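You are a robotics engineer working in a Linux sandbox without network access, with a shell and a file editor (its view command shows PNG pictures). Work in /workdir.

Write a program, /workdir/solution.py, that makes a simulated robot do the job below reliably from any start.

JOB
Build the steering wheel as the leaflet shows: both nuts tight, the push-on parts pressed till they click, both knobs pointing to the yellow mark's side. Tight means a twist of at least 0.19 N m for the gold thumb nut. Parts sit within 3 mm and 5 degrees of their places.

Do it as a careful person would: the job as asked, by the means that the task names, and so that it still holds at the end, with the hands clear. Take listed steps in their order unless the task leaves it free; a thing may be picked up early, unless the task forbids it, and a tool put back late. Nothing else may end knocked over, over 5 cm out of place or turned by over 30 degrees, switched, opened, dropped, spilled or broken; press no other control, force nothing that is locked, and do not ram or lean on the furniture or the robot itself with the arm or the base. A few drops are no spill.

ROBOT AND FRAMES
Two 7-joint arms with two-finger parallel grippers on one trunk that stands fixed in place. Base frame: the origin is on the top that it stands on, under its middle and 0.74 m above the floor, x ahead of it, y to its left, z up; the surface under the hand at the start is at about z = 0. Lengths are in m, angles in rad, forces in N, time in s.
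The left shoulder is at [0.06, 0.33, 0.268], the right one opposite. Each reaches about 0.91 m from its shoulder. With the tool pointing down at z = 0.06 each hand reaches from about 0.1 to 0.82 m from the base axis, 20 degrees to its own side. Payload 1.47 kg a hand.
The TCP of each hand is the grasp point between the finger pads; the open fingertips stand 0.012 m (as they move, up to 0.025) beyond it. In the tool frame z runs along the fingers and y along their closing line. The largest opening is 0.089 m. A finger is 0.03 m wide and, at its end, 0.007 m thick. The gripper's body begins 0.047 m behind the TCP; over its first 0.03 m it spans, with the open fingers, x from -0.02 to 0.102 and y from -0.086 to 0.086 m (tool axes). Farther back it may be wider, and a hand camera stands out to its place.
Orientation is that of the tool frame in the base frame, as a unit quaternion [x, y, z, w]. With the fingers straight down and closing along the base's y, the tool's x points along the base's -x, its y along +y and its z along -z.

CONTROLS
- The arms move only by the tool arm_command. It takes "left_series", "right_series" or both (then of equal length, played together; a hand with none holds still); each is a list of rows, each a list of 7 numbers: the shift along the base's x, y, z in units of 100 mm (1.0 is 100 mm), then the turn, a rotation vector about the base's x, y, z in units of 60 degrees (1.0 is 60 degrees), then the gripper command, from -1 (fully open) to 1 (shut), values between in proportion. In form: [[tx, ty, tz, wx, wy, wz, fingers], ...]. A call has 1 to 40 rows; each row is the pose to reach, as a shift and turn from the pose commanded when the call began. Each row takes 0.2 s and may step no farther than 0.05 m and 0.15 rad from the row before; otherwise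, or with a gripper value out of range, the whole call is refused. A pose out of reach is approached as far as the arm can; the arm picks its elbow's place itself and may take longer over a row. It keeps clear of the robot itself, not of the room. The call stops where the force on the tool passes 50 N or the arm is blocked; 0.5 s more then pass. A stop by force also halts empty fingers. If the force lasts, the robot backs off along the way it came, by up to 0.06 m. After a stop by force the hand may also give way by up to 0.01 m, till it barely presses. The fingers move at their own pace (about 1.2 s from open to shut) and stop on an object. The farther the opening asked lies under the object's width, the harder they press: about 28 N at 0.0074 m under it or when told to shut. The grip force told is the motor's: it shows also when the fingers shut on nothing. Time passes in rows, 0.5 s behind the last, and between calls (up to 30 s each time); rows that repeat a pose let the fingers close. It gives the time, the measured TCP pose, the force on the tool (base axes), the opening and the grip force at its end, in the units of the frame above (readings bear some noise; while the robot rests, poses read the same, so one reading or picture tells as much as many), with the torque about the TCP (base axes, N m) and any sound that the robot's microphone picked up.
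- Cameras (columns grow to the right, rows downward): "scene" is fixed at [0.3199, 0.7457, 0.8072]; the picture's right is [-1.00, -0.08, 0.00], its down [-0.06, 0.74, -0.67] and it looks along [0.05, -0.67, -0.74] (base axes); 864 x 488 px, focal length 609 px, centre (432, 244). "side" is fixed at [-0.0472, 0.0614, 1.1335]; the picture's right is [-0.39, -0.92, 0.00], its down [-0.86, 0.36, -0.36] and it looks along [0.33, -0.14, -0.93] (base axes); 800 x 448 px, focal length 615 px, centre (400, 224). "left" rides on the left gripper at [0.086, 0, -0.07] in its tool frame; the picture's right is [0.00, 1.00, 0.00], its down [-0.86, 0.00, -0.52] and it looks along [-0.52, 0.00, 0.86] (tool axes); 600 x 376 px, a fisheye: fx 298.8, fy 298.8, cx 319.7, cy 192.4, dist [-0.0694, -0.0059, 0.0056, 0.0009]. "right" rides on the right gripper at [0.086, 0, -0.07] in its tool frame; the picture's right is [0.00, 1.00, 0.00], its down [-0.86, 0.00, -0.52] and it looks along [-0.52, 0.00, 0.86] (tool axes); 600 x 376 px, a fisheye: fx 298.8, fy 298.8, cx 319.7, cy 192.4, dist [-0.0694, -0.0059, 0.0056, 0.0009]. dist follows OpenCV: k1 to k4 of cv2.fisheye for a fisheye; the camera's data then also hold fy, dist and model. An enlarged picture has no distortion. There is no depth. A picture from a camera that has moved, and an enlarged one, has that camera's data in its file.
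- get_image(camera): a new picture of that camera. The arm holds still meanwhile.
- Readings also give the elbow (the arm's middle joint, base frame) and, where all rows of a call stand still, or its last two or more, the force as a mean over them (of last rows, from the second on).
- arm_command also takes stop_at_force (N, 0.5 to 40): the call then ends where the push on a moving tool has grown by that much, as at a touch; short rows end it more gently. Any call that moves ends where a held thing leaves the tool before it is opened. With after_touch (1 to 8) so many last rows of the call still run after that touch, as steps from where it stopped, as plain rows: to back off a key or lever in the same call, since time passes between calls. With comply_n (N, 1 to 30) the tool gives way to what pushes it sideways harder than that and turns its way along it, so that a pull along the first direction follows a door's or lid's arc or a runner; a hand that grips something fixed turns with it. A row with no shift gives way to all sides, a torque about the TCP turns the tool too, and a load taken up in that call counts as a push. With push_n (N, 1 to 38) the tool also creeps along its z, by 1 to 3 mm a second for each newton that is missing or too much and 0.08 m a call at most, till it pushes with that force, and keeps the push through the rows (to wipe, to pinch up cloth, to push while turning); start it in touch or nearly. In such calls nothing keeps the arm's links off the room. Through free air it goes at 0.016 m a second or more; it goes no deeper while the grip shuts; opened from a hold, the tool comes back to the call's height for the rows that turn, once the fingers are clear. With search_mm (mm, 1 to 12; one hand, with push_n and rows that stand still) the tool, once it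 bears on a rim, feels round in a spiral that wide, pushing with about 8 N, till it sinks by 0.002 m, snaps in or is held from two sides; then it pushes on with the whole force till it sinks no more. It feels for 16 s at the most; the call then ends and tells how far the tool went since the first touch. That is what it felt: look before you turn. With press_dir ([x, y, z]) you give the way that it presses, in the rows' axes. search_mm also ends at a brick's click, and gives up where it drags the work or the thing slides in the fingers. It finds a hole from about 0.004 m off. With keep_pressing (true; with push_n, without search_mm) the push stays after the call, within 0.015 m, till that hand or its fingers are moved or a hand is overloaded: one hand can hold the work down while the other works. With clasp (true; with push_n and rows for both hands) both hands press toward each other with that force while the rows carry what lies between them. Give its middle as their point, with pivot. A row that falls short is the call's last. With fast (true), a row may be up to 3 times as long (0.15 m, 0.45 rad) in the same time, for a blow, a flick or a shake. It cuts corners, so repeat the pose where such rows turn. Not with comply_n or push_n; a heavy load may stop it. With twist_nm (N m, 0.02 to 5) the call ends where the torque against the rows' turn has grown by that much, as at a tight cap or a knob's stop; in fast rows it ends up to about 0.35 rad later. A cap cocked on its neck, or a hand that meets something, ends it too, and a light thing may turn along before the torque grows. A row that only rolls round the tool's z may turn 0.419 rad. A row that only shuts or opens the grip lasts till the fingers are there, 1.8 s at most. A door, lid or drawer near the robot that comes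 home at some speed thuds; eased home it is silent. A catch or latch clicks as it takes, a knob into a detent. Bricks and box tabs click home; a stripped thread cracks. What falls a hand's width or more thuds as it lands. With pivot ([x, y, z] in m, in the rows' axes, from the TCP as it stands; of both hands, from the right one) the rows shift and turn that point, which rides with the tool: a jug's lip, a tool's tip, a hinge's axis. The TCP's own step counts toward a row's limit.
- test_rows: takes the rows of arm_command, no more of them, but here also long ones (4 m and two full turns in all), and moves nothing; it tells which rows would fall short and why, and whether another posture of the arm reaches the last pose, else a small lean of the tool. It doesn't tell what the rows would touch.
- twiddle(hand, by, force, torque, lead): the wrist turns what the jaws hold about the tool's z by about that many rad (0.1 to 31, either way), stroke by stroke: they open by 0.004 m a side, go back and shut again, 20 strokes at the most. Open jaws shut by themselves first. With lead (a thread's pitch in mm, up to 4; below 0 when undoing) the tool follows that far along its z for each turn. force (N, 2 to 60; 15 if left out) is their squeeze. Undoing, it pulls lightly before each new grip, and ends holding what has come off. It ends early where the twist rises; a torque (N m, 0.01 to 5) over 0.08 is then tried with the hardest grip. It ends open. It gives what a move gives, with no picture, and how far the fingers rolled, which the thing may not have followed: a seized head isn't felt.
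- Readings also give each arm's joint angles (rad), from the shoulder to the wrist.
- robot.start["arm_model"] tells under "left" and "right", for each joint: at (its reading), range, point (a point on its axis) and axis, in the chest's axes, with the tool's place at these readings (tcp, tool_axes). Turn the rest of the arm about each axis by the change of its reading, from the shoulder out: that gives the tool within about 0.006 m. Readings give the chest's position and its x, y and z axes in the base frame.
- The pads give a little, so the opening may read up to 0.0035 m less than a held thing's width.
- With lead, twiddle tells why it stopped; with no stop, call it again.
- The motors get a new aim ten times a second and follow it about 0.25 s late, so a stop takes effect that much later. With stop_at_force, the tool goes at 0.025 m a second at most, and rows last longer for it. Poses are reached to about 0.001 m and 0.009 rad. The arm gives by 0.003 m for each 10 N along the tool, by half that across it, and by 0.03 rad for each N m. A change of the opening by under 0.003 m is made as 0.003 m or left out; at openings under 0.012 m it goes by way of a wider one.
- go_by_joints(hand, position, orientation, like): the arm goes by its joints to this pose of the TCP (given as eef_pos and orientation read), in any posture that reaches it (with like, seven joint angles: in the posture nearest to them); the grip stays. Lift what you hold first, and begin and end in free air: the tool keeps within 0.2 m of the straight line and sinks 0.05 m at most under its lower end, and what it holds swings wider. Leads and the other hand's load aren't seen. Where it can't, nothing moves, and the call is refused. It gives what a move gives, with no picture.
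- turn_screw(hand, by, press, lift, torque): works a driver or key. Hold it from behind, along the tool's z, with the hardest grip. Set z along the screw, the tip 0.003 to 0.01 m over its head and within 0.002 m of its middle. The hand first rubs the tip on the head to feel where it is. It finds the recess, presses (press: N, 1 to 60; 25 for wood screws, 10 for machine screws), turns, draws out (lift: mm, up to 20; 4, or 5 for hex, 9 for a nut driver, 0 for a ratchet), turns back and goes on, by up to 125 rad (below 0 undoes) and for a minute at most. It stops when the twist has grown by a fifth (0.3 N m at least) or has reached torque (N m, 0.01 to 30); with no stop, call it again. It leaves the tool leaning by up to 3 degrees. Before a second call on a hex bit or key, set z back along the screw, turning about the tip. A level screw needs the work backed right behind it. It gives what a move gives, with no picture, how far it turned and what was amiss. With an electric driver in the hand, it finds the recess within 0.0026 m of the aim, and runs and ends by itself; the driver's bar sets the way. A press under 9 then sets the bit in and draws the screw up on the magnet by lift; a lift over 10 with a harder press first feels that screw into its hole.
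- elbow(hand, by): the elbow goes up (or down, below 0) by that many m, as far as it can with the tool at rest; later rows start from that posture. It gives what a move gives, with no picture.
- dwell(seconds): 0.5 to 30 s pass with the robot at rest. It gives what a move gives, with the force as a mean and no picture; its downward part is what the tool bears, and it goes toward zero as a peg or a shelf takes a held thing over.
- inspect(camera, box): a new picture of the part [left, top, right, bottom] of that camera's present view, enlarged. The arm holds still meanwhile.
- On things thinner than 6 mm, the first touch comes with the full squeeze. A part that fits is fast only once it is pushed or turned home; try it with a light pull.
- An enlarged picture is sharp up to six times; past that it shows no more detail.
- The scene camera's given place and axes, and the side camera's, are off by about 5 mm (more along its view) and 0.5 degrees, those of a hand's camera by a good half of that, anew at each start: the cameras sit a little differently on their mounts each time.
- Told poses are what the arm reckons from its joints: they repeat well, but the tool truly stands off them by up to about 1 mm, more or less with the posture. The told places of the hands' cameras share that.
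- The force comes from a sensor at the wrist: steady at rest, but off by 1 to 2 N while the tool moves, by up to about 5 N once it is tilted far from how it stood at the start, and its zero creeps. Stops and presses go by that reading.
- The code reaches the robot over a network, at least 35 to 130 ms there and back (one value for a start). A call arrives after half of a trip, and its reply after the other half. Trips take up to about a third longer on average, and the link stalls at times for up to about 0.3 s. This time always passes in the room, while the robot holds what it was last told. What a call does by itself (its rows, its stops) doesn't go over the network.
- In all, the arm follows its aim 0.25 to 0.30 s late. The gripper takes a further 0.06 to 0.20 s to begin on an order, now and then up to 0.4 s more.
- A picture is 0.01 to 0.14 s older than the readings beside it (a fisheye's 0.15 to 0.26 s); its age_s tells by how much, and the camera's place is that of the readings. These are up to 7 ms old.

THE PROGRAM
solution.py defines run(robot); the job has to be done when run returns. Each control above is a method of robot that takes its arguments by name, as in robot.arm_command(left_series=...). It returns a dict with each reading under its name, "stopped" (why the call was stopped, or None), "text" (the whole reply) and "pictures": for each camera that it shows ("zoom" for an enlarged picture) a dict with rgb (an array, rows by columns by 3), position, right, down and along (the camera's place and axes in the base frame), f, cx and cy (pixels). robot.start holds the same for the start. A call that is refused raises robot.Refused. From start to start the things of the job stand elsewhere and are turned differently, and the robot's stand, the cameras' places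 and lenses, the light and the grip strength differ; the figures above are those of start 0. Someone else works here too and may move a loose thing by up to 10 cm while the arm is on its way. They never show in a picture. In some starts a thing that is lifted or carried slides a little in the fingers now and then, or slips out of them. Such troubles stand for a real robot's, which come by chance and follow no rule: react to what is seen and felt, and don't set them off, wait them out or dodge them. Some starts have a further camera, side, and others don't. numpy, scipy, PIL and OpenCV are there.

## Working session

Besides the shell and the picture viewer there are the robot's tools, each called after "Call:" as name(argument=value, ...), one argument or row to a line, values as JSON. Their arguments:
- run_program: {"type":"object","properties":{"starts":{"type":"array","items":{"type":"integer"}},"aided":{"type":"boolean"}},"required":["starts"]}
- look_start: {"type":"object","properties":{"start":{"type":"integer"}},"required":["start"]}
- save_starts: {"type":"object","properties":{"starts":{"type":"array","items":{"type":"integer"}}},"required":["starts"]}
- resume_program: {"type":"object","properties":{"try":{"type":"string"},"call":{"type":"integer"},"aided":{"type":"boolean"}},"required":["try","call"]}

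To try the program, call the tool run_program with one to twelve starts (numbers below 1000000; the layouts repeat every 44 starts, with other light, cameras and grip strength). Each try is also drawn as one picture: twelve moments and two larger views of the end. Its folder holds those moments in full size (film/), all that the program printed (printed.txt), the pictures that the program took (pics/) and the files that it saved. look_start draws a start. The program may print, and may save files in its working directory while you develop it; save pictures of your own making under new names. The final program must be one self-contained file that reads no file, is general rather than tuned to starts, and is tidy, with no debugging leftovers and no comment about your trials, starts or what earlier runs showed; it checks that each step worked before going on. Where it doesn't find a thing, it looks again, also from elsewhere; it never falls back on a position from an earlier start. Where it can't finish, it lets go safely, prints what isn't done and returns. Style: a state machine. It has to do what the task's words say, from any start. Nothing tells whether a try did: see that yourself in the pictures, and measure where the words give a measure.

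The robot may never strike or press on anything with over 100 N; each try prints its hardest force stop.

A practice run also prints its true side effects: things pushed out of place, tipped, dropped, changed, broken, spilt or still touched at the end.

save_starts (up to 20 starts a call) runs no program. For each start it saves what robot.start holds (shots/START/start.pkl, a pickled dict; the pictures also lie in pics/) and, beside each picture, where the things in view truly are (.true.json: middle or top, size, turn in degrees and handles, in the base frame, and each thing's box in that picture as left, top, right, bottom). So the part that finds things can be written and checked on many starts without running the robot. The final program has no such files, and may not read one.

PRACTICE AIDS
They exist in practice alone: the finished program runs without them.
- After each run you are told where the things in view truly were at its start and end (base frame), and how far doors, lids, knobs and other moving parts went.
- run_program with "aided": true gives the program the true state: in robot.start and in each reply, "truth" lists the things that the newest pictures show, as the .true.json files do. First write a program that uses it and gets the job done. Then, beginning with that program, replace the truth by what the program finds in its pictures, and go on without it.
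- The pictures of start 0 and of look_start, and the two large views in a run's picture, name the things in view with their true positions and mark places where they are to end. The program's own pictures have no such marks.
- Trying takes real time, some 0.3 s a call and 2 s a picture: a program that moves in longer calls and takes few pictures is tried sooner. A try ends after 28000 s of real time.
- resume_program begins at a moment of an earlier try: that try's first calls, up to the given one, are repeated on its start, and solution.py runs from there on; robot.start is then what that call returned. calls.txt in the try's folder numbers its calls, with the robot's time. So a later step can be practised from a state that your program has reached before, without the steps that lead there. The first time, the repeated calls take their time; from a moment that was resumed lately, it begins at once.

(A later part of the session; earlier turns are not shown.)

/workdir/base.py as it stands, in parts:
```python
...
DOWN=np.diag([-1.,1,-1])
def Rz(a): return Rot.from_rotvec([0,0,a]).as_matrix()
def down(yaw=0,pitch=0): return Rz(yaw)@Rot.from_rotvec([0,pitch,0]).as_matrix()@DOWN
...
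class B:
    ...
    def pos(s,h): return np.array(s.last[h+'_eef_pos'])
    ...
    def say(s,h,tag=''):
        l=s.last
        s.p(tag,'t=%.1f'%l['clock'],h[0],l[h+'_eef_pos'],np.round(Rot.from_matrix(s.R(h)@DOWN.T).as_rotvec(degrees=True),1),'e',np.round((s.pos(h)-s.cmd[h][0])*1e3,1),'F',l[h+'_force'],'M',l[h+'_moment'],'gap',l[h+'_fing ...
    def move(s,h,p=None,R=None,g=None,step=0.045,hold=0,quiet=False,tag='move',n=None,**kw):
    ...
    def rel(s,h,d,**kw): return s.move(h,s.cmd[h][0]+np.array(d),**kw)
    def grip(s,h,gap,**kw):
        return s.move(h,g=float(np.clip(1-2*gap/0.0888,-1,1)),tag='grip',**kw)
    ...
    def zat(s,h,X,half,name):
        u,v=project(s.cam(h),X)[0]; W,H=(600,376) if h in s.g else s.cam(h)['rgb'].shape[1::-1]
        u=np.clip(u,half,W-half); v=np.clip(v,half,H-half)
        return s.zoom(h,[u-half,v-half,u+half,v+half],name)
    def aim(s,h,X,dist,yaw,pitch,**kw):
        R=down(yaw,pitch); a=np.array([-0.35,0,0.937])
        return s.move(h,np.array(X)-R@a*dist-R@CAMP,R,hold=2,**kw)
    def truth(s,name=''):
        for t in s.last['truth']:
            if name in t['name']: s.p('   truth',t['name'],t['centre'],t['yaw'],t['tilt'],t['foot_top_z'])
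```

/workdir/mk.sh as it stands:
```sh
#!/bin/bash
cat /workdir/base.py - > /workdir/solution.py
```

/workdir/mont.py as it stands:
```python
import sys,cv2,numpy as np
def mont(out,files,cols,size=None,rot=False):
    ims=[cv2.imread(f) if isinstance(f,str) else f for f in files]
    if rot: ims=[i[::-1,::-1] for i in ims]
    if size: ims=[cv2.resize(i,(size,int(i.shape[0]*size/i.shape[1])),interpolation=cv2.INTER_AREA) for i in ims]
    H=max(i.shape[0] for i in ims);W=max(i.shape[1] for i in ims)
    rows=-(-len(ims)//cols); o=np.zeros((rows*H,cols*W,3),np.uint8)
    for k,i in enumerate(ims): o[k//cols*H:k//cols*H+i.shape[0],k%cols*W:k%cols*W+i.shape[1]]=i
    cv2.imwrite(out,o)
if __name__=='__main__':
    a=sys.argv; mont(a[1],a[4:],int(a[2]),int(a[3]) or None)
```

View /workdir/v/a.png

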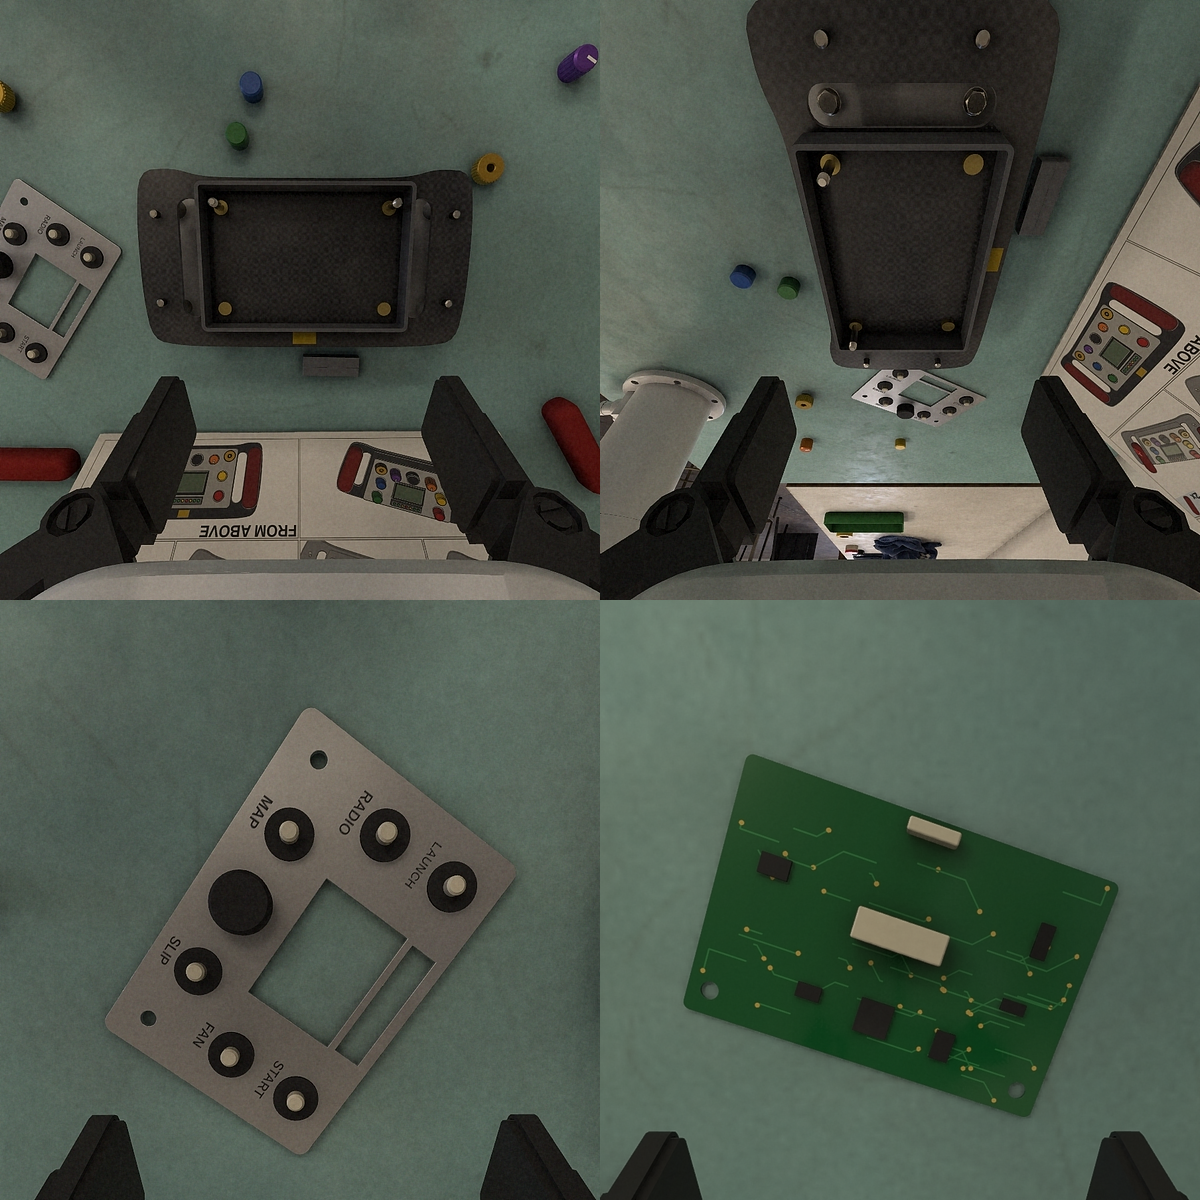

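View /workdir/v/b.png

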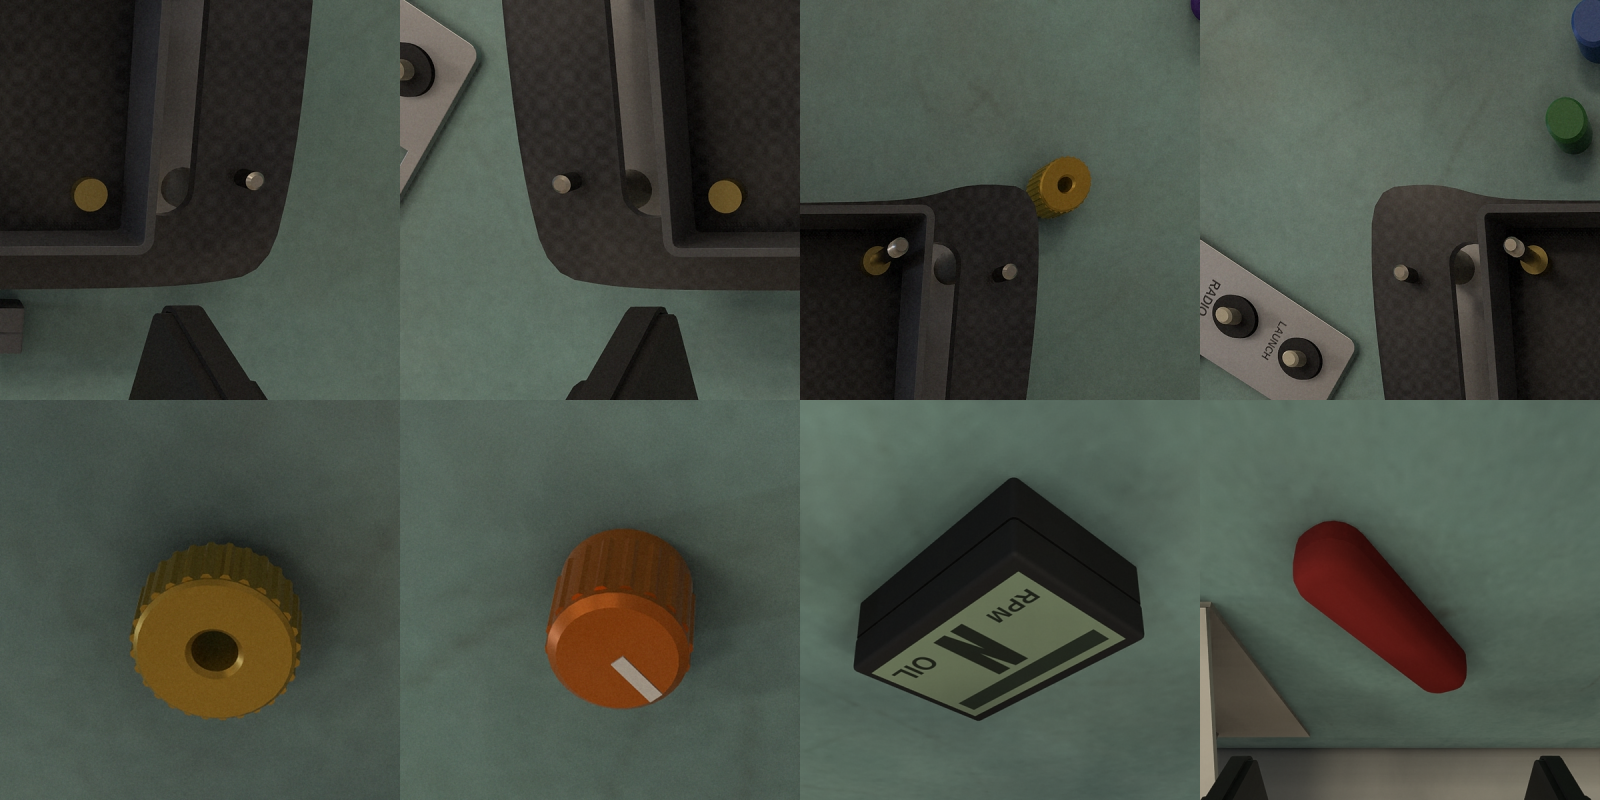

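```bash
cd /workdir && cat >> base.py <<'E'
    def T(s,name,k=0):
        for t in s.last.get('truth',[]): s.tr.setdefault(t['name'],[]); 
        L=[t for t in s.last['truth'] if name in t['name']]
        return L[k]
    tr={}
    def yaw(s,h):
        R=s.cmd[h][1]@DOWN.T; a=np.degrees(np.arctan2(R[1,0],R[0,0])); lo=-95 if h=='left' else -265
        return (a-lo)%360+lo
    def go(s,h,p,yaw=None,**kw):
        y0=s.yaw(h); yaw=y0 if yaw is None else yaw; p0=s.cmd[h][0]; p=np.array(p,float)
        n=int(max(1,np.ceil(abs(yaw-y0)/150)))
        for k in range(1,n+1): r=s.move(h,p0+(p-p0)*k/n,down(np.radians(y0+(yaw-y0)*k/n)),**kw)
        return r
    def touch(s,h,dz,f=3,step=0.002,**kw): return s.rel(h,[0,0,-dz],step=step,stop_at_force=f,tag='touch',**kw)
    def push(s,h,f,n=5,**kw): return s.move(h,n=n,push_n=f,tag='push%g'%f,**kw)
    def see(s,h,X,half,name):
        s.move(h,n=2,quiet=True); return s.zat(h,X,half,name)
W0=np.array([0.380,-0.070,0]); WR=Rz(np.radians(-90))
def W(x,y,z): return W0+WR@np.array([x,y,z])*1e-3
def L(c,yaw,x,y,z): return np.array([c[0],c[1],0])+Rz(np.radians(yaw))@np.array([x,y,z])*1e-3
E
./mk.sh <<'E'
def run(robot):
    b=B(robot); h='left'
    b.go('right',[0.3,-0.4,0.3],0)
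    c=(0.413,0.314); y=72
    b.go(h,[0.4,0.3,0.2],72); b.grip(h,0.03)
    b.go(h,L(c,y,0,4,60),72); b.see(h,L(c,y,0,4,10),150,'a0')
    b.go(h,L(c,y,0,4,29),72,step=0.01); b.grip(h,0); b.see(h,L(c,y,0,4,10),180,'a1'); b.truth('board')
    b.rel(h,[0,0,0.13]); b.see(h,b.pos(h)-[0,0,.028],180,'a2'); b.truth('board')
    b.go(h,W(0,4,160),270); b.go(h,W(0,4,29+80),270); b.see(h,b.pos(h)-[0,0,.028],188,'a3'); b.truth('board')
    b.zat(h,W(-66,-40,78),50,'a4'); b.zat(h,W(66,-40,78),50,'a5')
    b.touch(h,0.033); b.see(h,b.pos(h)-[0,0,.028],188,'a6'); b.truth('board')
E
```

```text
(no output)
```

Call:
run_program(
  starts=[0],
  aided=true,
)

```text
start 0: the program ran to its end; ended at 35 s after 25 calls; force stops 0; side effects: none; picture: runs/009_start0/film.png
truly, at the start (base frame, m): green circuit board middle [0.413, 0.314, 0.006], turned 72.0 degrees; aluminium face plate middle [0.402, -0.335, 0.008], turned -35.0 degrees; dash display middle [0.185, 0.231, 0.01], turned 9.0 degrees; shift light bar middle [0.482, -0.043, 0.006], turned 89.0 degrees; gold thumb nut middle [0.298, 0.093, 0.008], turned 76.0 degrees; gold thumb nut middle [0.24, -0.334, 0.008], turned 11.0 degrees; orange knob middle [0.209, -0.484, 0.009], turned -69.0 degrees; purple knob middle [0.215, 0.16, 0.009], turned -30.0 degrees; red button cap middle [0.164, -0.377, 0.007], turned 44.0 degrees; yellow button cap middle [0.375, -0.485, 0.007], turned 113.0 degrees; green button cap middle [0.271, -0.13, 0.007], turned 101.0 degrees; blue button cap middle [0.232, -0.116, 0.007], turned -101.0 degrees; red hand grip middle [0.57, 0.22, 0.01], turned 123.0 degrees; red hand grip middle [0.593, -0.371, 0.01], turned 0.0 degrees; carbon wheel plate middle [0.381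, -0.07, 0.044], turned -90.0 degrees; leaflet middle [0.652, -0.074, 0.133], turned -89.0 degrees
truly, at the end (base frame, m): green circuit board middle [0.414, 0.312, 0.006], turned 73.0 degrees; aluminium face plate middle [0.402, -0.335, 0.008], turned -35.0 degrees; dash display middle [0.185, 0.231, 0.01], turned 9.0 degrees; shift light bar middle [0.482, -0.043, 0.006], turned 89.0 degrees; gold thumb nut middle [0.298, 0.093, 0.008], turned 76.0 degrees; gold thumb nut middle [0.24, -0.334, 0.008], turned 11.0 degrees; orange knob middle [0.209, -0.484, 0.009], turned -69.0 degrees; purple knob middle [0.215, 0.16, 0.009], turned -30.0 degrees; red button cap middle [0.164, -0.377, 0.007], turned 44.0 degrees; yellow button cap middle [0.375, -0.485, 0.007], turned 113.0 degrees; green button cap middle [0.271, -0.13, 0.007], turned 101.0 degrees; blue button cap middle [0.232, -0.116, 0.007], turned -101.0 degrees; red hand grip middle [0.57, 0.22, 0.01], turned 123.0 degrees; red hand grip middle [0.593, -0.371, 0.01], turned 0.0 degrees; carbon wheel plate middle [0.381, -0.07, 0.044], turned -90.0 degrees; leaflet middle [0.652, -0.074, 0.133], turned -89.0 degrees
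```

```bash
cd /workdir && cat runs/009_start0/log.txt; python3 mont.py v/a.png 4 400 runs/009_start0/a?.png
```

```text
move t=1.7 r [0.2999, -0.3999, 0.3001] [ 0.2 -0.1  0. ] e [-0.1  0.1  0.1] F [0.2, 0.6, 0.1] M [-0.07, 0.04, 0.01] gap 0.0888 0.0 
move t=4.1 l [0.4004, 0.3001, 0.2001] [-0.2  0.  72. ] e [0.4 0.1 0.1] F [-0.1, 0.0, -0.2] M [0.0, -0.01, 0.0] gap 0.0888 0.1 
grip t=5.7 l [0.4002, 0.2999, 0.2] [-0.2  0.  72. ] e [ 0.2 -0.1  0. ] F [0.0, 0.3, 0.0] M [-0.04, -0.01, 0.0] gap 0.0305 0.0 
move t=7.1 l [0.4088, 0.3151, 0.0606] [-0.1  0.1 72. ] e [-0.4 -0.1  0.6] F [0.0, 0.0, 0.2] M [0.01, 0.0, 0.01] gap 0.0305 0.0 
move t=9.7 l [0.4093, 0.3149, 0.0292] [ 0.   0.1 72. ] e [ 0.1 -0.3  0.2] F [0.1, 0.0, 0.0] M [0.0, 0.0, 0.0] gap 0.0305 0.1 
grip t=11.1 l [0.4093, 0.315, 0.0292] [ 0.   0.1 72. ] e [ 0.1 -0.2  0.2] F [-0.1, 0.1, 0.2] M [-0.08, -0.04, -0.01] gap 0.0119 27.6 
   truth green circuit board [0.413, 0.314, 0.006] 72.0 0 [0.0, 0.012]
move t=13.5 l [0.409, 0.3154, 0.1594] [ 0.   0.1 72. ] e [-0.2  0.2  0.4] F [0.2, 0.0, -0.3] M [-0.01, 0.02, 0.01] gap 0.0 20.6 stopped in row 3 (left hand): the held thing left the tool; the commanded pose is now the measured one stopped in row 3 (left hand): the held thing left the tool; the commanded pose is now the measured one
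   truth green circuit board [0.414, 0.312, 0.006] 73.0 0 [0.0, 0.012]
move t=17.8 l [0.3966, 0.1221, 0.1597] [  0.2  -0.3 171.2] e [ 0.1 -0.6  0. ] F [0.0, -0.1, 0.2] M [0.01, -0.02, 0.0] gap 0.0 23.0 
move t=21.9 l [0.3839, -0.069, 0.1593] [ -0.1   0.3 -90.1] e [-0.1  1.  -0.7] F [0.0, -0.2, -0.1] M [0.02, -0.01, 0.0] gap 0.0 22.4 
move t=24.6 l [0.3839, -0.0698, 0.1489] [ -0.3  -0.1 -15.6] e [-0.1  0.2  5.9] F [0.1, 0.0, -0.2] M [-0.01, 0.01, 0.0] gap 0.0 22.3  left hand out of reach, approached as far as the arm can: row 10 (row 10: the arm would meet the robot's body; short by 0.001 m and 0.105 rad)
move t=26.2 l [0.3844, -0.0705, 0.1497] [ -0.3   0.  -15.6] e [ 0.4 -0.5 23.7] F [0.1, 0.1, 0.0] M [-0.01, 0.01, 0.01] gap 0.0 23.2  left hand out of reach, approached as far as the arm can: row 1 (row 1: the arm would meet the robot's body; short by 0.001 m and 0.14 rad)
move t=28.8 l [0.3832, -0.0697, 0.109] [  0.1  -0.4 -90.1] e [-0.8  0.3  0. ] F [0.2, 0.0, -0.2] M [-0.02, 0.03, 0.0] gap 0.0 23.0 
   truth green circuit board [0.414, 0.312, 0.006] 73.0 0 [0.0, 0.012]
touch t=34.1 l [0.3832, -0.0696, 0.0758] [  0.1  -0.3 -89.8] e [-0.8  0.4 -0.2] F [0.0, 0.1, 0.0] M [-0.02, -0.01, 0.0] gap 0.0 22.8 
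   truth green circuit board [0.414, 0.312, 0.006] 73.0 0 [0.0, 0.012]
```

View /workdir/v/a.png

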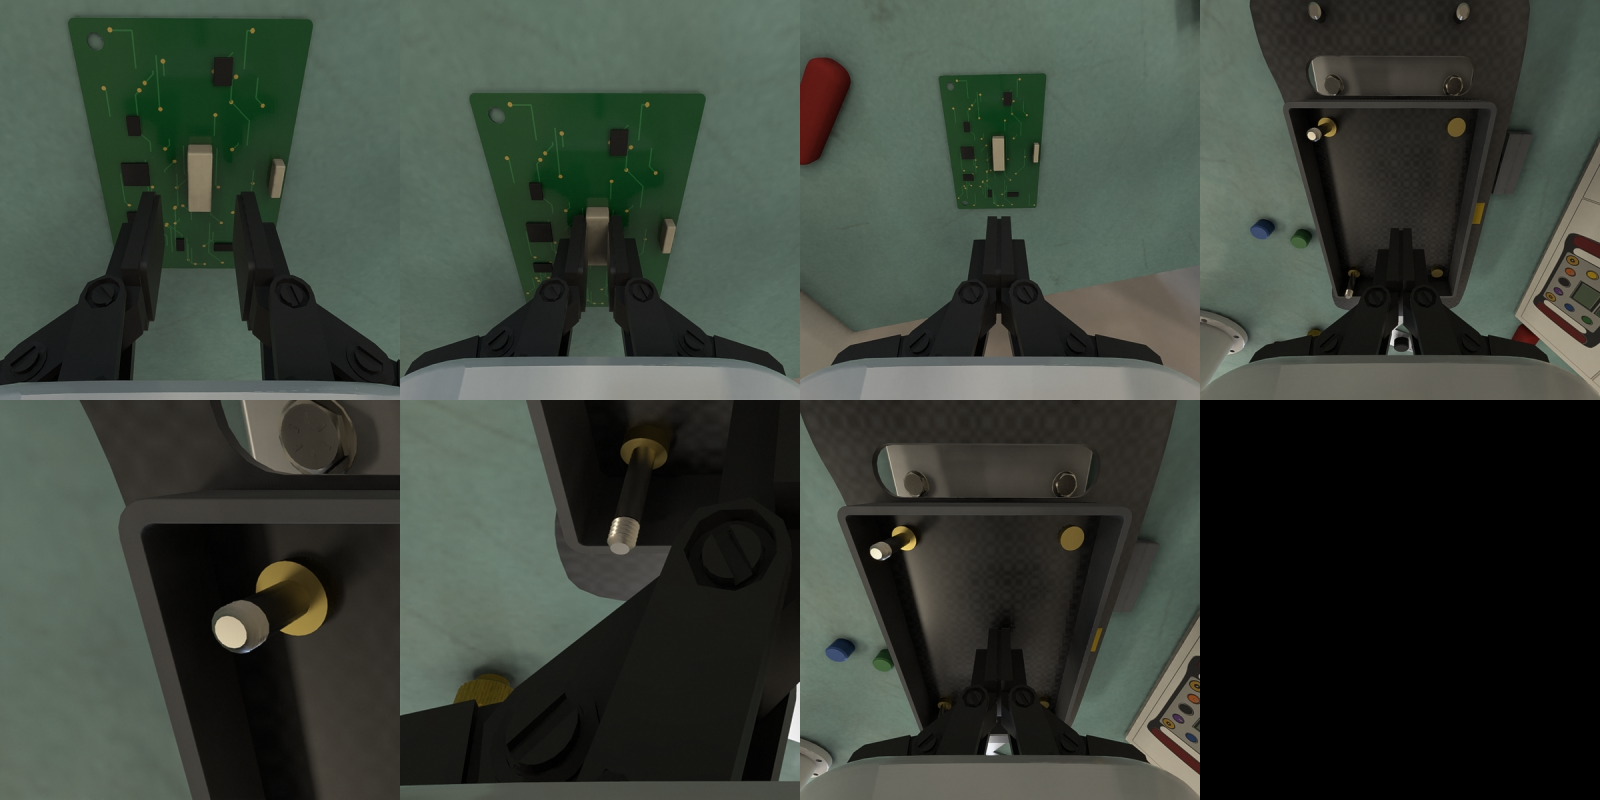

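```bash
cd /workdir && python3 - <<'E'
s=open('base.py').read()
s=s.replace("""        R=s.cmd[h][1]@DOWN.T; a=np.degrees(np.arctan2(R[1,0],R[0,0])); lo=-95 if h=='left' else -265
        return (a-lo)%360+lo""","""        R=s.cmd[h][1]@DOWN.T; a=np.degrees(np.arctan2(R[1,0],R[0,0])); q=s.last[h+'_joint angles'][6]
        lo=(-np.degrees(q+2.47))-180
        return (a-lo)%360+lo""")
s=s.replace("""l['stopped'] or '',*[x""","""'q7',l[h+'_joint angles'][6],*[x""")
s+='''
def find(b,name,near=None):
    Ls=[t for t in b.last['truth'] if name in t['name']]
    if near is not None: Ls.sort(key=lambda t:np.linalg.norm(np.array(t['centre'][:2])-near[:2]))
    return Ls[0]
'''
open('base.py','w').write(s)
E
./mk.sh <<'E'
def run(robot):
    b=B(robot); h='left'
    b.go('right',[0.3,-0.4,0.3],0)
    b.go(h,[0.4,0.3,0.2],72)
    for k in range(3):
        b.grip(h,0.03); b.see(h,[.41,.31,0],150,'a0'); t=find(b,'board'); c=t['centre']; y=t['yaw']
        b.go(h,L(c,y,0,4,60),y)
        b.touch(h,0.036); b.rel(h,[0,0,0.001]); b.grip(h,0)
        b.rel(h,[0,0,0.02],step=0.01); b.see(h,b.pos(h)-[0,0,.028],180,'a1'); b.truth('board')
        b.rel(h,[0,0,0.12]); b.see(h,b.pos(h)-[0,0,.028],180,'a2'); b.truth('board')
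        if b.last['left_finger_gap']>0.005: break
    b.go(h,W(0,4,160),270); b.go(h,W(0,4,27.5+80),270); b.see(h,b.pos(h)-[0,0,.028],188,'a3'); b.truth('board')
    b.zat(h,W(-66,-40,78),50,'a4'); b.zat(h,W(66,-40,78),50,'a5')
    b.touch(h,0.033); b.see(h,b.pos(h)-[0,0,.028],188,'a6'); b.truth('board')
E
```

```text
(no output)
```

Call:
run_program(
  starts=[0],
  aided=true,
)

```text
start 0: the program ran to its end; ended at 38 s after 29 calls; force stops 0; side effects: sw board is still touched; picture: runs/010_start0/film.png
truly, at the start (base frame, m): green circuit board middle [0.413, 0.314, 0.006], turned 72.0 degrees; aluminium face plate middle [0.402, -0.335, 0.008], turned -35.0 degrees; dash display middle [0.185, 0.231, 0.01], turned 9.0 degrees; shift light bar middle [0.482, -0.043, 0.006], turned 89.0 degrees; gold thumb nut middle [0.298, 0.093, 0.008], turned 76.0 degrees; gold thumb nut middle [0.24, -0.334, 0.008], turned 11.0 degrees; orange knob middle [0.209, -0.484, 0.009], turned -69.0 degrees; purple knob middle [0.215, 0.16, 0.009], turned -30.0 degrees; red button cap middle [0.164, -0.377, 0.007], turned 44.0 degrees; yellow button cap middle [0.375, -0.485, 0.007], turned 113.0 degrees; green button cap middle [0.271, -0.13, 0.007], turned 101.0 degrees; blue button cap middle [0.232, -0.116, 0.007], turned -101.0 degrees; red hand grip middle [0.57, 0.22, 0.01], turned 123.0 degrees; red hand grip middle [0.593, -0.371, 0.01], turned 0.0 degrees; carbon wheel plate middle [0.381, -0.07, 0.044], turned -90.0 degrees; leaflet middle [0.652, -0.074, 0.133], turned -89.0 degrees
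truly, at the end (base frame, m): green circuit board middle [0.38, -0.07, 0.081], turned -90.0 degrees; aluminium face plate middle [0.402, -0.335, 0.008], turned -35.0 degrees; dash display middle [0.185, 0.231, 0.01], turned 9.0 degrees; shift light bar middle [0.482, -0.043, 0.006], turned 89.0 degrees; gold thumb nut middle [0.298, 0.093, 0.008], turned 76.0 degrees; gold thumb nut middle [0.24, -0.334, 0.008], turned 11.0 degrees; orange knob middle [0.209, -0.484, 0.009], turned -69.0 degrees; purple knob middle [0.215, 0.16, 0.009], turned -30.0 degrees; red button cap middle [0.164, -0.377, 0.007], turned 44.0 degrees; yellow button cap middle [0.375, -0.485, 0.007], turned 113.0 degrees; green button cap middle [0.271, -0.13, 0.007], turned 101.0 degrees; blue button cap middle [0.232, -0.116, 0.007], turned -101.0 degrees; red hand grip middle [0.57, 0.22, 0.01], turned 123.0 degrees; red hand grip middle [0.593, -0.371, 0.01], turned 0.0 degrees; carbon wheel plate middle [0.381, -0.07, 0.044], turned -90.0 degrees; leaflet middle [0.652, -0.074, 0.133], turned -89.0 degrees
```

```bash
cd /workdir && d=$(ls -d runs/* | tail -1); cat $d/log.txt; python3 mont.py v/a.png 4 400 $d/a?.png
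```

```text
move t=1.6 r [0.2996, -0.4006, 0.3004] [ 0.2 -0.1  0. ] e [-0.4 -0.6  0.4] F [0.2, 0.0, 0.3] M [-0.01, 0.03, 0.0] gap 0.0888 0.0 q7 -2.62
move t=4.1 l [0.3997, 0.3003, 0.2] [ 0.  -0.1 72.2] e [-0.3  0.3  0. ] F [-0.1, -0.3, -0.6] M [0.05, -0.01, 0.01] gap 0.0888 0.1 q7 -1.658
grip t=5.9 l [0.3994, 0.2997, 0.2003] [ 0.2 -0.2 71.9] e [-0.6 -0.3  0.3] F [0.0, 0.4, 0.2] M [-0.05, 0.0, 0.0] gap 0.0305 0.0 q7 -1.658
move t=8.4 l [0.4087, 0.315, 0.0602] [ 0.2 -0.1 72. ] e [-0.5 -0.2  0.2] F [-0.1, 0.3, 0.5] M [-0.04, -0.01, 0.01] gap 0.0305 0.1 q7 -1.792
touch t=12.8 l [0.4088, 0.3147, 0.0266] [ 0.2 -0.2 71.9] e [-0.4 -0.5  2.6] F [0.3, 0.6, 0.4] M [-0.07, 0.03, 0.0] gap 0.0305 0.1 q7 -1.873 stopped in row 18 (left hand): the force on the tool changed by as much as was asked; the commanded pose now lies on the row's line, as far along as the tool got
move t=13.6 l [0.4087, 0.3148, 0.0275] [ 0.2 -0.2 71.9] e [-0.1  0.1 -0.1] F [-0.1, 0.3, 0.0] M [-0.04, -0.02, 0.01] gap 0.0305 0.1 q7 -1.868
grip t=15.0 l [0.4088, 0.3147, 0.0274] [ 0.  -0.1 72. ] e [ 0.   0.  -0.2] F [-0.1, 0.3, -0.1] M [-0.06, -0.03, 0.0] gap 0.0119 28.0 q7 -1.876
move t=16.2 l [0.4085, 0.3151, 0.0469] [ 0.  -0.1 71.9] e [-0.3  0.4 -0.7] F [-0.1, 0.1, -0.6] M [-0.02, -0.01, 0.0] gap 0.0119 28.3 q7 -1.824
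   truth green circuit board [0.413, 0.314, 0.026] 72.0 0 [0.02, 0.031]
move t=18.6 l [0.4091, 0.3152, 0.1675] [ 0.  -0.1 72. ] e [ 0.3  0.5 -0.1] F [-0.2, -0.1, -0.1] M [0.02, -0.04, 0.0] gap 0.0119 28.2 q7 -1.716
   truth green circuit board [0.413, 0.314, 0.146] 72.0 0 [0.14, 0.152]
move t=22.9 l [0.3969, 0.1227, 0.1632] [ -0.3   0.2 170.9] e [ 0.5  0.4 -0.6] F [0.3, 0.2, -0.1] M [-0.04, 0.05, 0.0] gap 0.0119 27.5 q7 0.365
move t=26.1 l [0.3852, -0.0695, 0.1595] [  0.1   0.1 -89.7] e [ 1.2  0.5 -0.5] F [0.2, 0.0, -0.8] M [-0.01, 0.02, 0.01] gap 0.0119 27.3 q7 2.531
move t=28.9 l [0.3844, -0.0705, 0.1551] [  0.1   0.5 -15.4] e [ 0.4 -0.5  5.6] F [0.1, 0.5, -0.5] M [-0.08, 0.0, 0.0] gap 0.0119 27.6 q7 3.061 left hand out of reach, approached as far as the arm can: row 10 (row 10: the arm would meet the robot's body; short by 0.0 m and 0.105 rad)
move t=29.8 l [0.3846, -0.0701, 0.1548] [  0.1   0.5 -15.4] e [ 0.6 -0.1 15.8] F [-0.1, 0.4, -0.6] M [-0.07, -0.03, 0.0] gap 0.0119 27.6 q7 3.061 left hand out of reach, approached as far as the arm can: row 1 (row 1: the arm would meet the robot's body; short by 0.001 m and 0.14 rad)
move t=30.6 l [0.3834, -0.07, 0.1282] [  0.1  -0.3 -18.1] e [-0.6  0.  -0.3] F [-0.2, 0.1, -0.5] M [-0.02, -0.03, 0.0] gap 0.0119 28.2 q7 3.012
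move t=31.4 l [0.3835, -0.0697, 0.1279] [  0.1  -0.2 -17.9] e [-0.5  0.3  9.9] F [-0.3, 0.2, -0.5] M [-0.03, -0.04, 0.0] gap 0.0119 27.6 q7 3.014 left hand out of reach, approached as far as the arm can: row 1 (row 1: the arm would meet the robot's body; short by 0.001 m and 0.14 rad)
move t=33.8 l [0.3841, -0.0699, 0.1079] [  0.1   0.3 -89.9] e [0.1 0.1 0.4] F [-0.2, 0.2, -0.4] M [-0.03, -0.04, 0.0] gap 0.0119 27.9 q7 1.81
   truth green circuit board [0.38, -0.07, 0.086] -90.0 0 [0.08, 0.093]
touch t=36.8 l [0.3846, -0.0703, 0.1016] [ -0.3   0.3 -89.7] e [ 0.6 -0.3 27.1] F [-0.1, 0.1, -0.6] M [-0.01, -0.03, 0.0] gap 0.0119 28.1 q7 1.806 stopped in row 6 (left hand): the force on the tool changed by as much as was asked; the commanded pose now lies on the row's line, as far along as the tool got
   truth green circuit board [0.38, -0.07, 0.081] -90.0 1 [0.074, 0.087]
```

View /workdir/v/a.png

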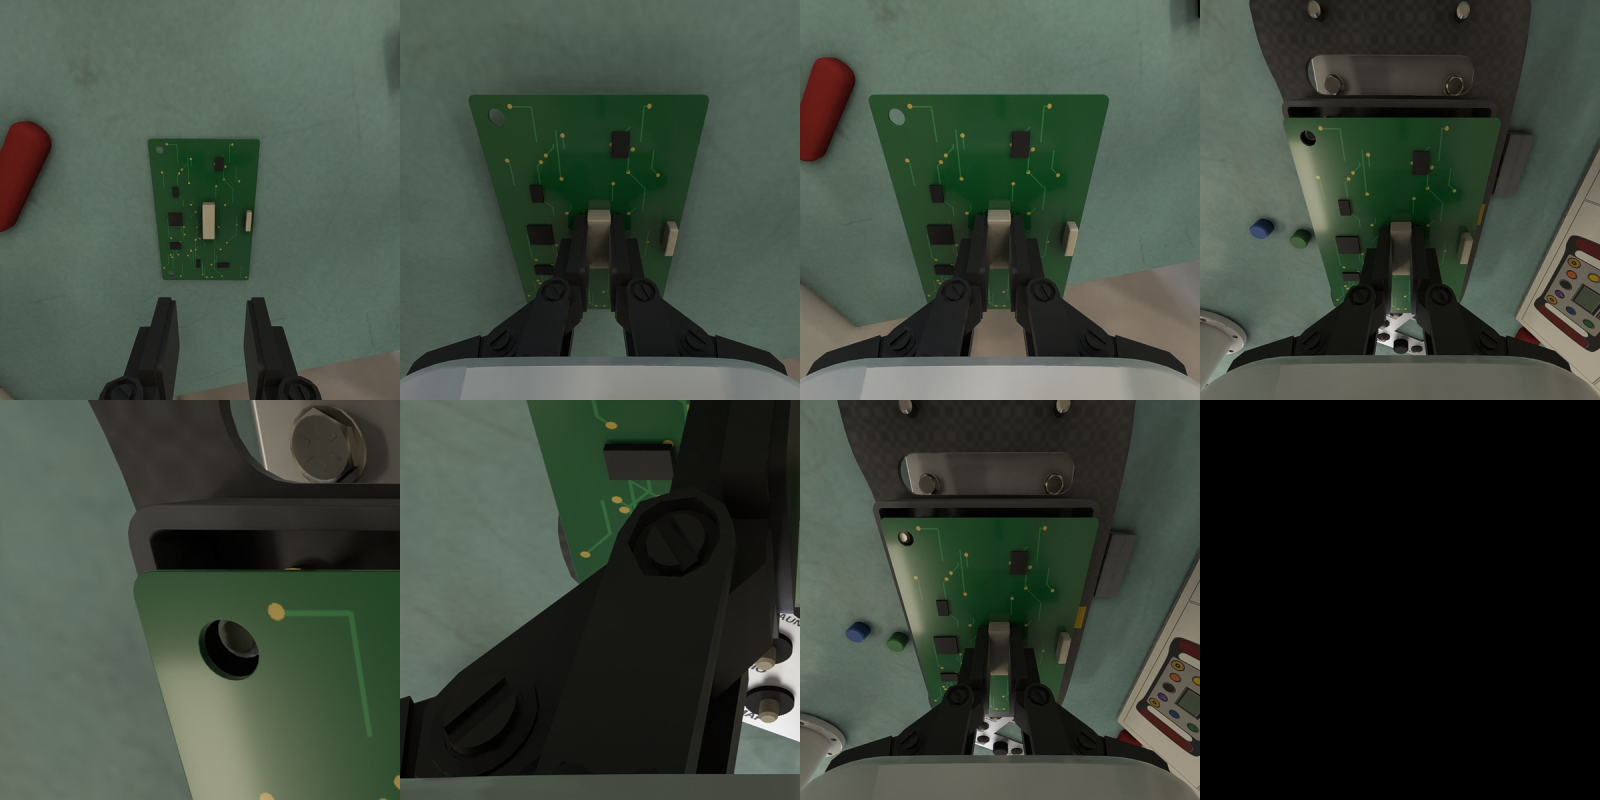

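```bash
cd /workdir && sed -i 's/lo=(-np.degrees(q+2.47))-180/lo=np.degrees(q+2.47)-180/' base.py && tail -8 runs/010_start0/calls.txt | cut -c1-200 && ./mk.sh <<'E'
def run(robot):
    b=B(robot); h='left'
    b.push(h,6,search_mm=3); b.see(h,b.pos(h)-[0,0,.028],188,'a0'); b.truth('board')
    b.touch(h,0.033); b.see(h,b.pos(h)-[0,0,.028],188,'a1'); b.truth('board')
E
```

```text
22 33.8 s arm_command
23 34.8 s arm_command
24 34.9 s inspect
25 35.0 s inspect
26 35.0 s inspect
27 36.8 s arm_command
28 37.8 s arm_command
29 37.8 s inspect
```

Call:
resume_program(
  try="010_start0",
  call=28,
  aided=true,
)

```text
start 0: the program ran to its end; ended at 47 s after 6 calls; force stops 0; side effects: sw board is still touched; picture: runs/011_start0/film.png
truly, at the start (base frame, m): green circuit board middle [0.413, 0.314, 0.006], turned 72.0 degrees; aluminium face plate middle [0.402, -0.335, 0.008], turned -35.0 degrees; dash display middle [0.185, 0.231, 0.01], turned 9.0 degrees; shift light bar middle [0.482, -0.043, 0.006], turned 89.0 degrees; gold thumb nut middle [0.298, 0.093, 0.008], turned 76.0 degrees; gold thumb nut middle [0.24, -0.334, 0.008], turned 11.0 degrees; orange knob middle [0.209, -0.484, 0.009], turned -69.0 degrees; purple knob middle [0.215, 0.16, 0.009], turned -30.0 degrees; red button cap middle [0.164, -0.377, 0.007], turned 44.0 degrees; yellow button cap middle [0.375, -0.485, 0.007], turned 113.0 degrees; green button cap middle [0.271, -0.13, 0.007], turned 101.0 degrees; blue button cap middle [0.232, -0.116, 0.007], turned -101.0 degrees; red hand grip middle [0.57, 0.22, 0.01], turned 123.0 degrees; red hand grip middle [0.593, -0.371, 0.01], turned 0.0 degrees; carbon wheel plate middle [0.381, -0.07,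 0.044], turned -90.0 degrees; leaflet middle [0.652, -0.074, 0.133], turned -89.0 degrees
truly, at the end (base frame, m): green circuit board middle [0.379, -0.071, 0.056], turned -90.0 degrees; aluminium face plate middle [0.402, -0.335, 0.008], turned -35.0 degrees; dash display middle [0.185, 0.231, 0.01], turned 9.0 degrees; shift light bar middle [0.482, -0.043, 0.006], turned 89.0 degrees; gold thumb nut middle [0.298, 0.093, 0.008], turned 76.0 degrees; gold thumb nut middle [0.24, -0.334, 0.008], turned 11.0 degrees; orange knob middle [0.209, -0.484, 0.009], turned -69.0 degrees; purple knob middle [0.215, 0.16, 0.009], turned -30.0 degrees; red button cap middle [0.164, -0.377, 0.007], turned 44.0 degrees; yellow button cap middle [0.375, -0.485, 0.007], turned 113.0 degrees; green button cap middle [0.271, -0.13, 0.007], turned 101.0 degrees; blue button cap middle [0.232, -0.116, 0.007], turned -101.0 degrees; red hand grip middle [0.57, 0.22, 0.01], turned 123.0 degrees; red hand grip middle [0.593, -0.371, 0.01], turned 0.0 degrees; carbon wheel plate middle [0.382, -0.07, 0.044], turned -90.0 degrees; leaflet middle [0.652, -0.074, 0.133], turned -89.0 degrees
```

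```bash
cd /workdir && d=$(ls -d runs/* | tail -1); cat $d/log.txt; python3 mont.py v/a.png 4 400 $d/a?.png
```

```text
push6 t=43.5 l [0.3832, -0.0698, 0.077] [ -0.   -0.  -90.3] e [ -1.3   0.3 -25.3] F [-0.4, 0.0, 0.5] M [-0.03, -0.09, -0.01] gap 0.0119 28.2 q7 1.782 the left tool went since the first touch: [-0.0016, 0.0003, -0.0239] stopped in row 5 (left hand): it sank and bears again, or is held from two sides; the commanded pose is now the measured one
   truth green circuit board [0.379, -0.071, 0.056] -90.0 0 [0.05, 0.062]
touch t=45.8 l [0.3832, -0.0702, 0.077] [ -0.   -0.  -90.4] e [ 0.  -0.4 33. ] F [0.0, -0.1, 0.7] M [0.04, -0.08, -0.02] gap 0.0119 27.4 q7 1.782 stopped in row 3 (left hand): the force on the tool changed by as much as was asked; the commanded pose now lies on the row's line, as far along as the tool got
   truth green circuit board [0.379, -0.071, 0.056] -90.0 0 [0.05, 0.062]
```

```bash
cd /workdir && tail -3 runs/011_start0/calls.txt; sed -i 's/W0=np.array(\[0.380,-0.070,0\])/W0=np.array([0.3793,-0.0701,0])/' base.py;  ./mk.sh <<'E'
def run(robot):
    b=B(robot); h='left'
    b.grip(h,0.025); b.rel(h,[0,0,0.08]); b.go(h,[0.42,-0.043,0.16],0); b.grip(h,0.07)
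    b.see(h,[0.482,-0.043,0.005],50,'a0'); b.truth('board')
    b.go(h,[0.482,-0.043,0.10],0); b.see(h,[0.482,-0.043,0.005],60,'a1')
    b.go(h,[0.482,-0.043,0.04],0,step=0.02); b.touch(h,0.018); b.grip(h,0.0); b.see(h,[0.482,-0.043,0.005],100,'a2')
    b.rel(h,[0,0,0.02],step=0.01); b.rel(h,[0,0,0.12]); b.truth('bar')
    b.go(h,[0.4,0.3,0.15],0); b.go(h,[0.4,0.3,0.04],0); b.touch(h,0.02); b.grip(h,0.07); b.rel(h,[0,0,0.05])
    for k,(yaw,pitch) in enumerate([(0,-0.5),(0,0),(90,-0.3),(180,-0.5),(180,0.3)]):
        b.go(h,[0.4,0.3,0.15],yaw); b.aim(h,[0.4,0.3,0.005],0.16,np.radians(yaw),pitch); b.zat(h,[0.4,0.3,0.005],70,f'b{k}')
    b.go(h,[0.4,0.3,0.15],180); b.go(h,[0.4,0.3,0.15],0); b.truth('bar')
E
```

```text
32 45.8 s arm_command
33 46.8 s arm_command
34 46.8 s inspect
```

Call:
resume_program(
  try="011_start0",
  call=33,
  aided=true,
)

```text
start 0: the program ran to its end; ended at 109 s after 40 calls; force stops 0; side effects: none; picture: runs/012_start0/film.png
truly, at the start (base frame, m): green circuit board middle [0.413, 0.314, 0.006], turned 72.0 degrees; aluminium face plate middle [0.402, -0.335, 0.008], turned -35.0 degrees; dash display middle [0.185, 0.231, 0.01], turned 9.0 degrees; shift light bar middle [0.482, -0.043, 0.006], turned 89.0 degrees; gold thumb nut middle [0.298, 0.093, 0.008], turned 76.0 degrees; gold thumb nut middle [0.24, -0.334, 0.008], turned 11.0 degrees; orange knob middle [0.209, -0.484, 0.009], turned -69.0 degrees; purple knob middle [0.215, 0.16, 0.009], turned -30.0 degrees; red button cap middle [0.164, -0.377, 0.007], turned 44.0 degrees; yellow button cap middle [0.375, -0.485, 0.007], turned 113.0 degrees; green button cap middle [0.271, -0.13, 0.007], turned 101.0 degrees; blue button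 cap middle [0.232, -0.116, 0.007], turned -101.0 degrees; red hand grip middle [0.57, 0.22, 0.01], turned 123.0 degrees; red hand grip middle [0.593, -0.371, 0.01], turned 0.0 degrees; carbon wheel plate middle [0.381, -0.07, 0.044], turned -90.0 degrees; leaflet middle [0.652, -0.074, 0.133], turned -89.0 degrees
truly, at the end (base frame, m): green circuit board middle [0.379, -0.071, 0.056], turned -90.0 degrees; aluminium face plate middle [0.402, -0.335, 0.008], turned -35.0 degrees; dash display middle [0.185, 0.231, 0.01], turned 9.0 degrees; shift light bar middle [0.474, 0.014, 0.006], turned 55.0 degrees; gold thumb nut middle [0.298, 0.093, 0.008], turned 76.0 degrees; gold thumb nut middle [0.24, -0.334, 0.008], turned 11.0 degrees; orange knob middle [0.209, -0.484, 0.009], turned -69.0 degrees; purple knob middle [0.215, 0.16, 0.009], turned -30.0 degrees; red button cap middle [0.164, -0.377, 0.007], turned 44.0 degrees; yellow button cap middle [0.375, -0.485, 0.007], turned 113.0 degrees; green button cap middle [0.271, -0.13, 0.007], turned 101.0 degrees; blue button cap middle [0.232, -0.116, 0.007], turned -101.0 degrees; red hand grip middle [0.57, 0.22, 0.01], turned 123.0 degrees; red hand grip middle [0.593, -0.371, 0.01], turned 0.0 degrees; carbon wheel plate middle [0.382, -0.07, 0.044], turned -90.0 degrees
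```

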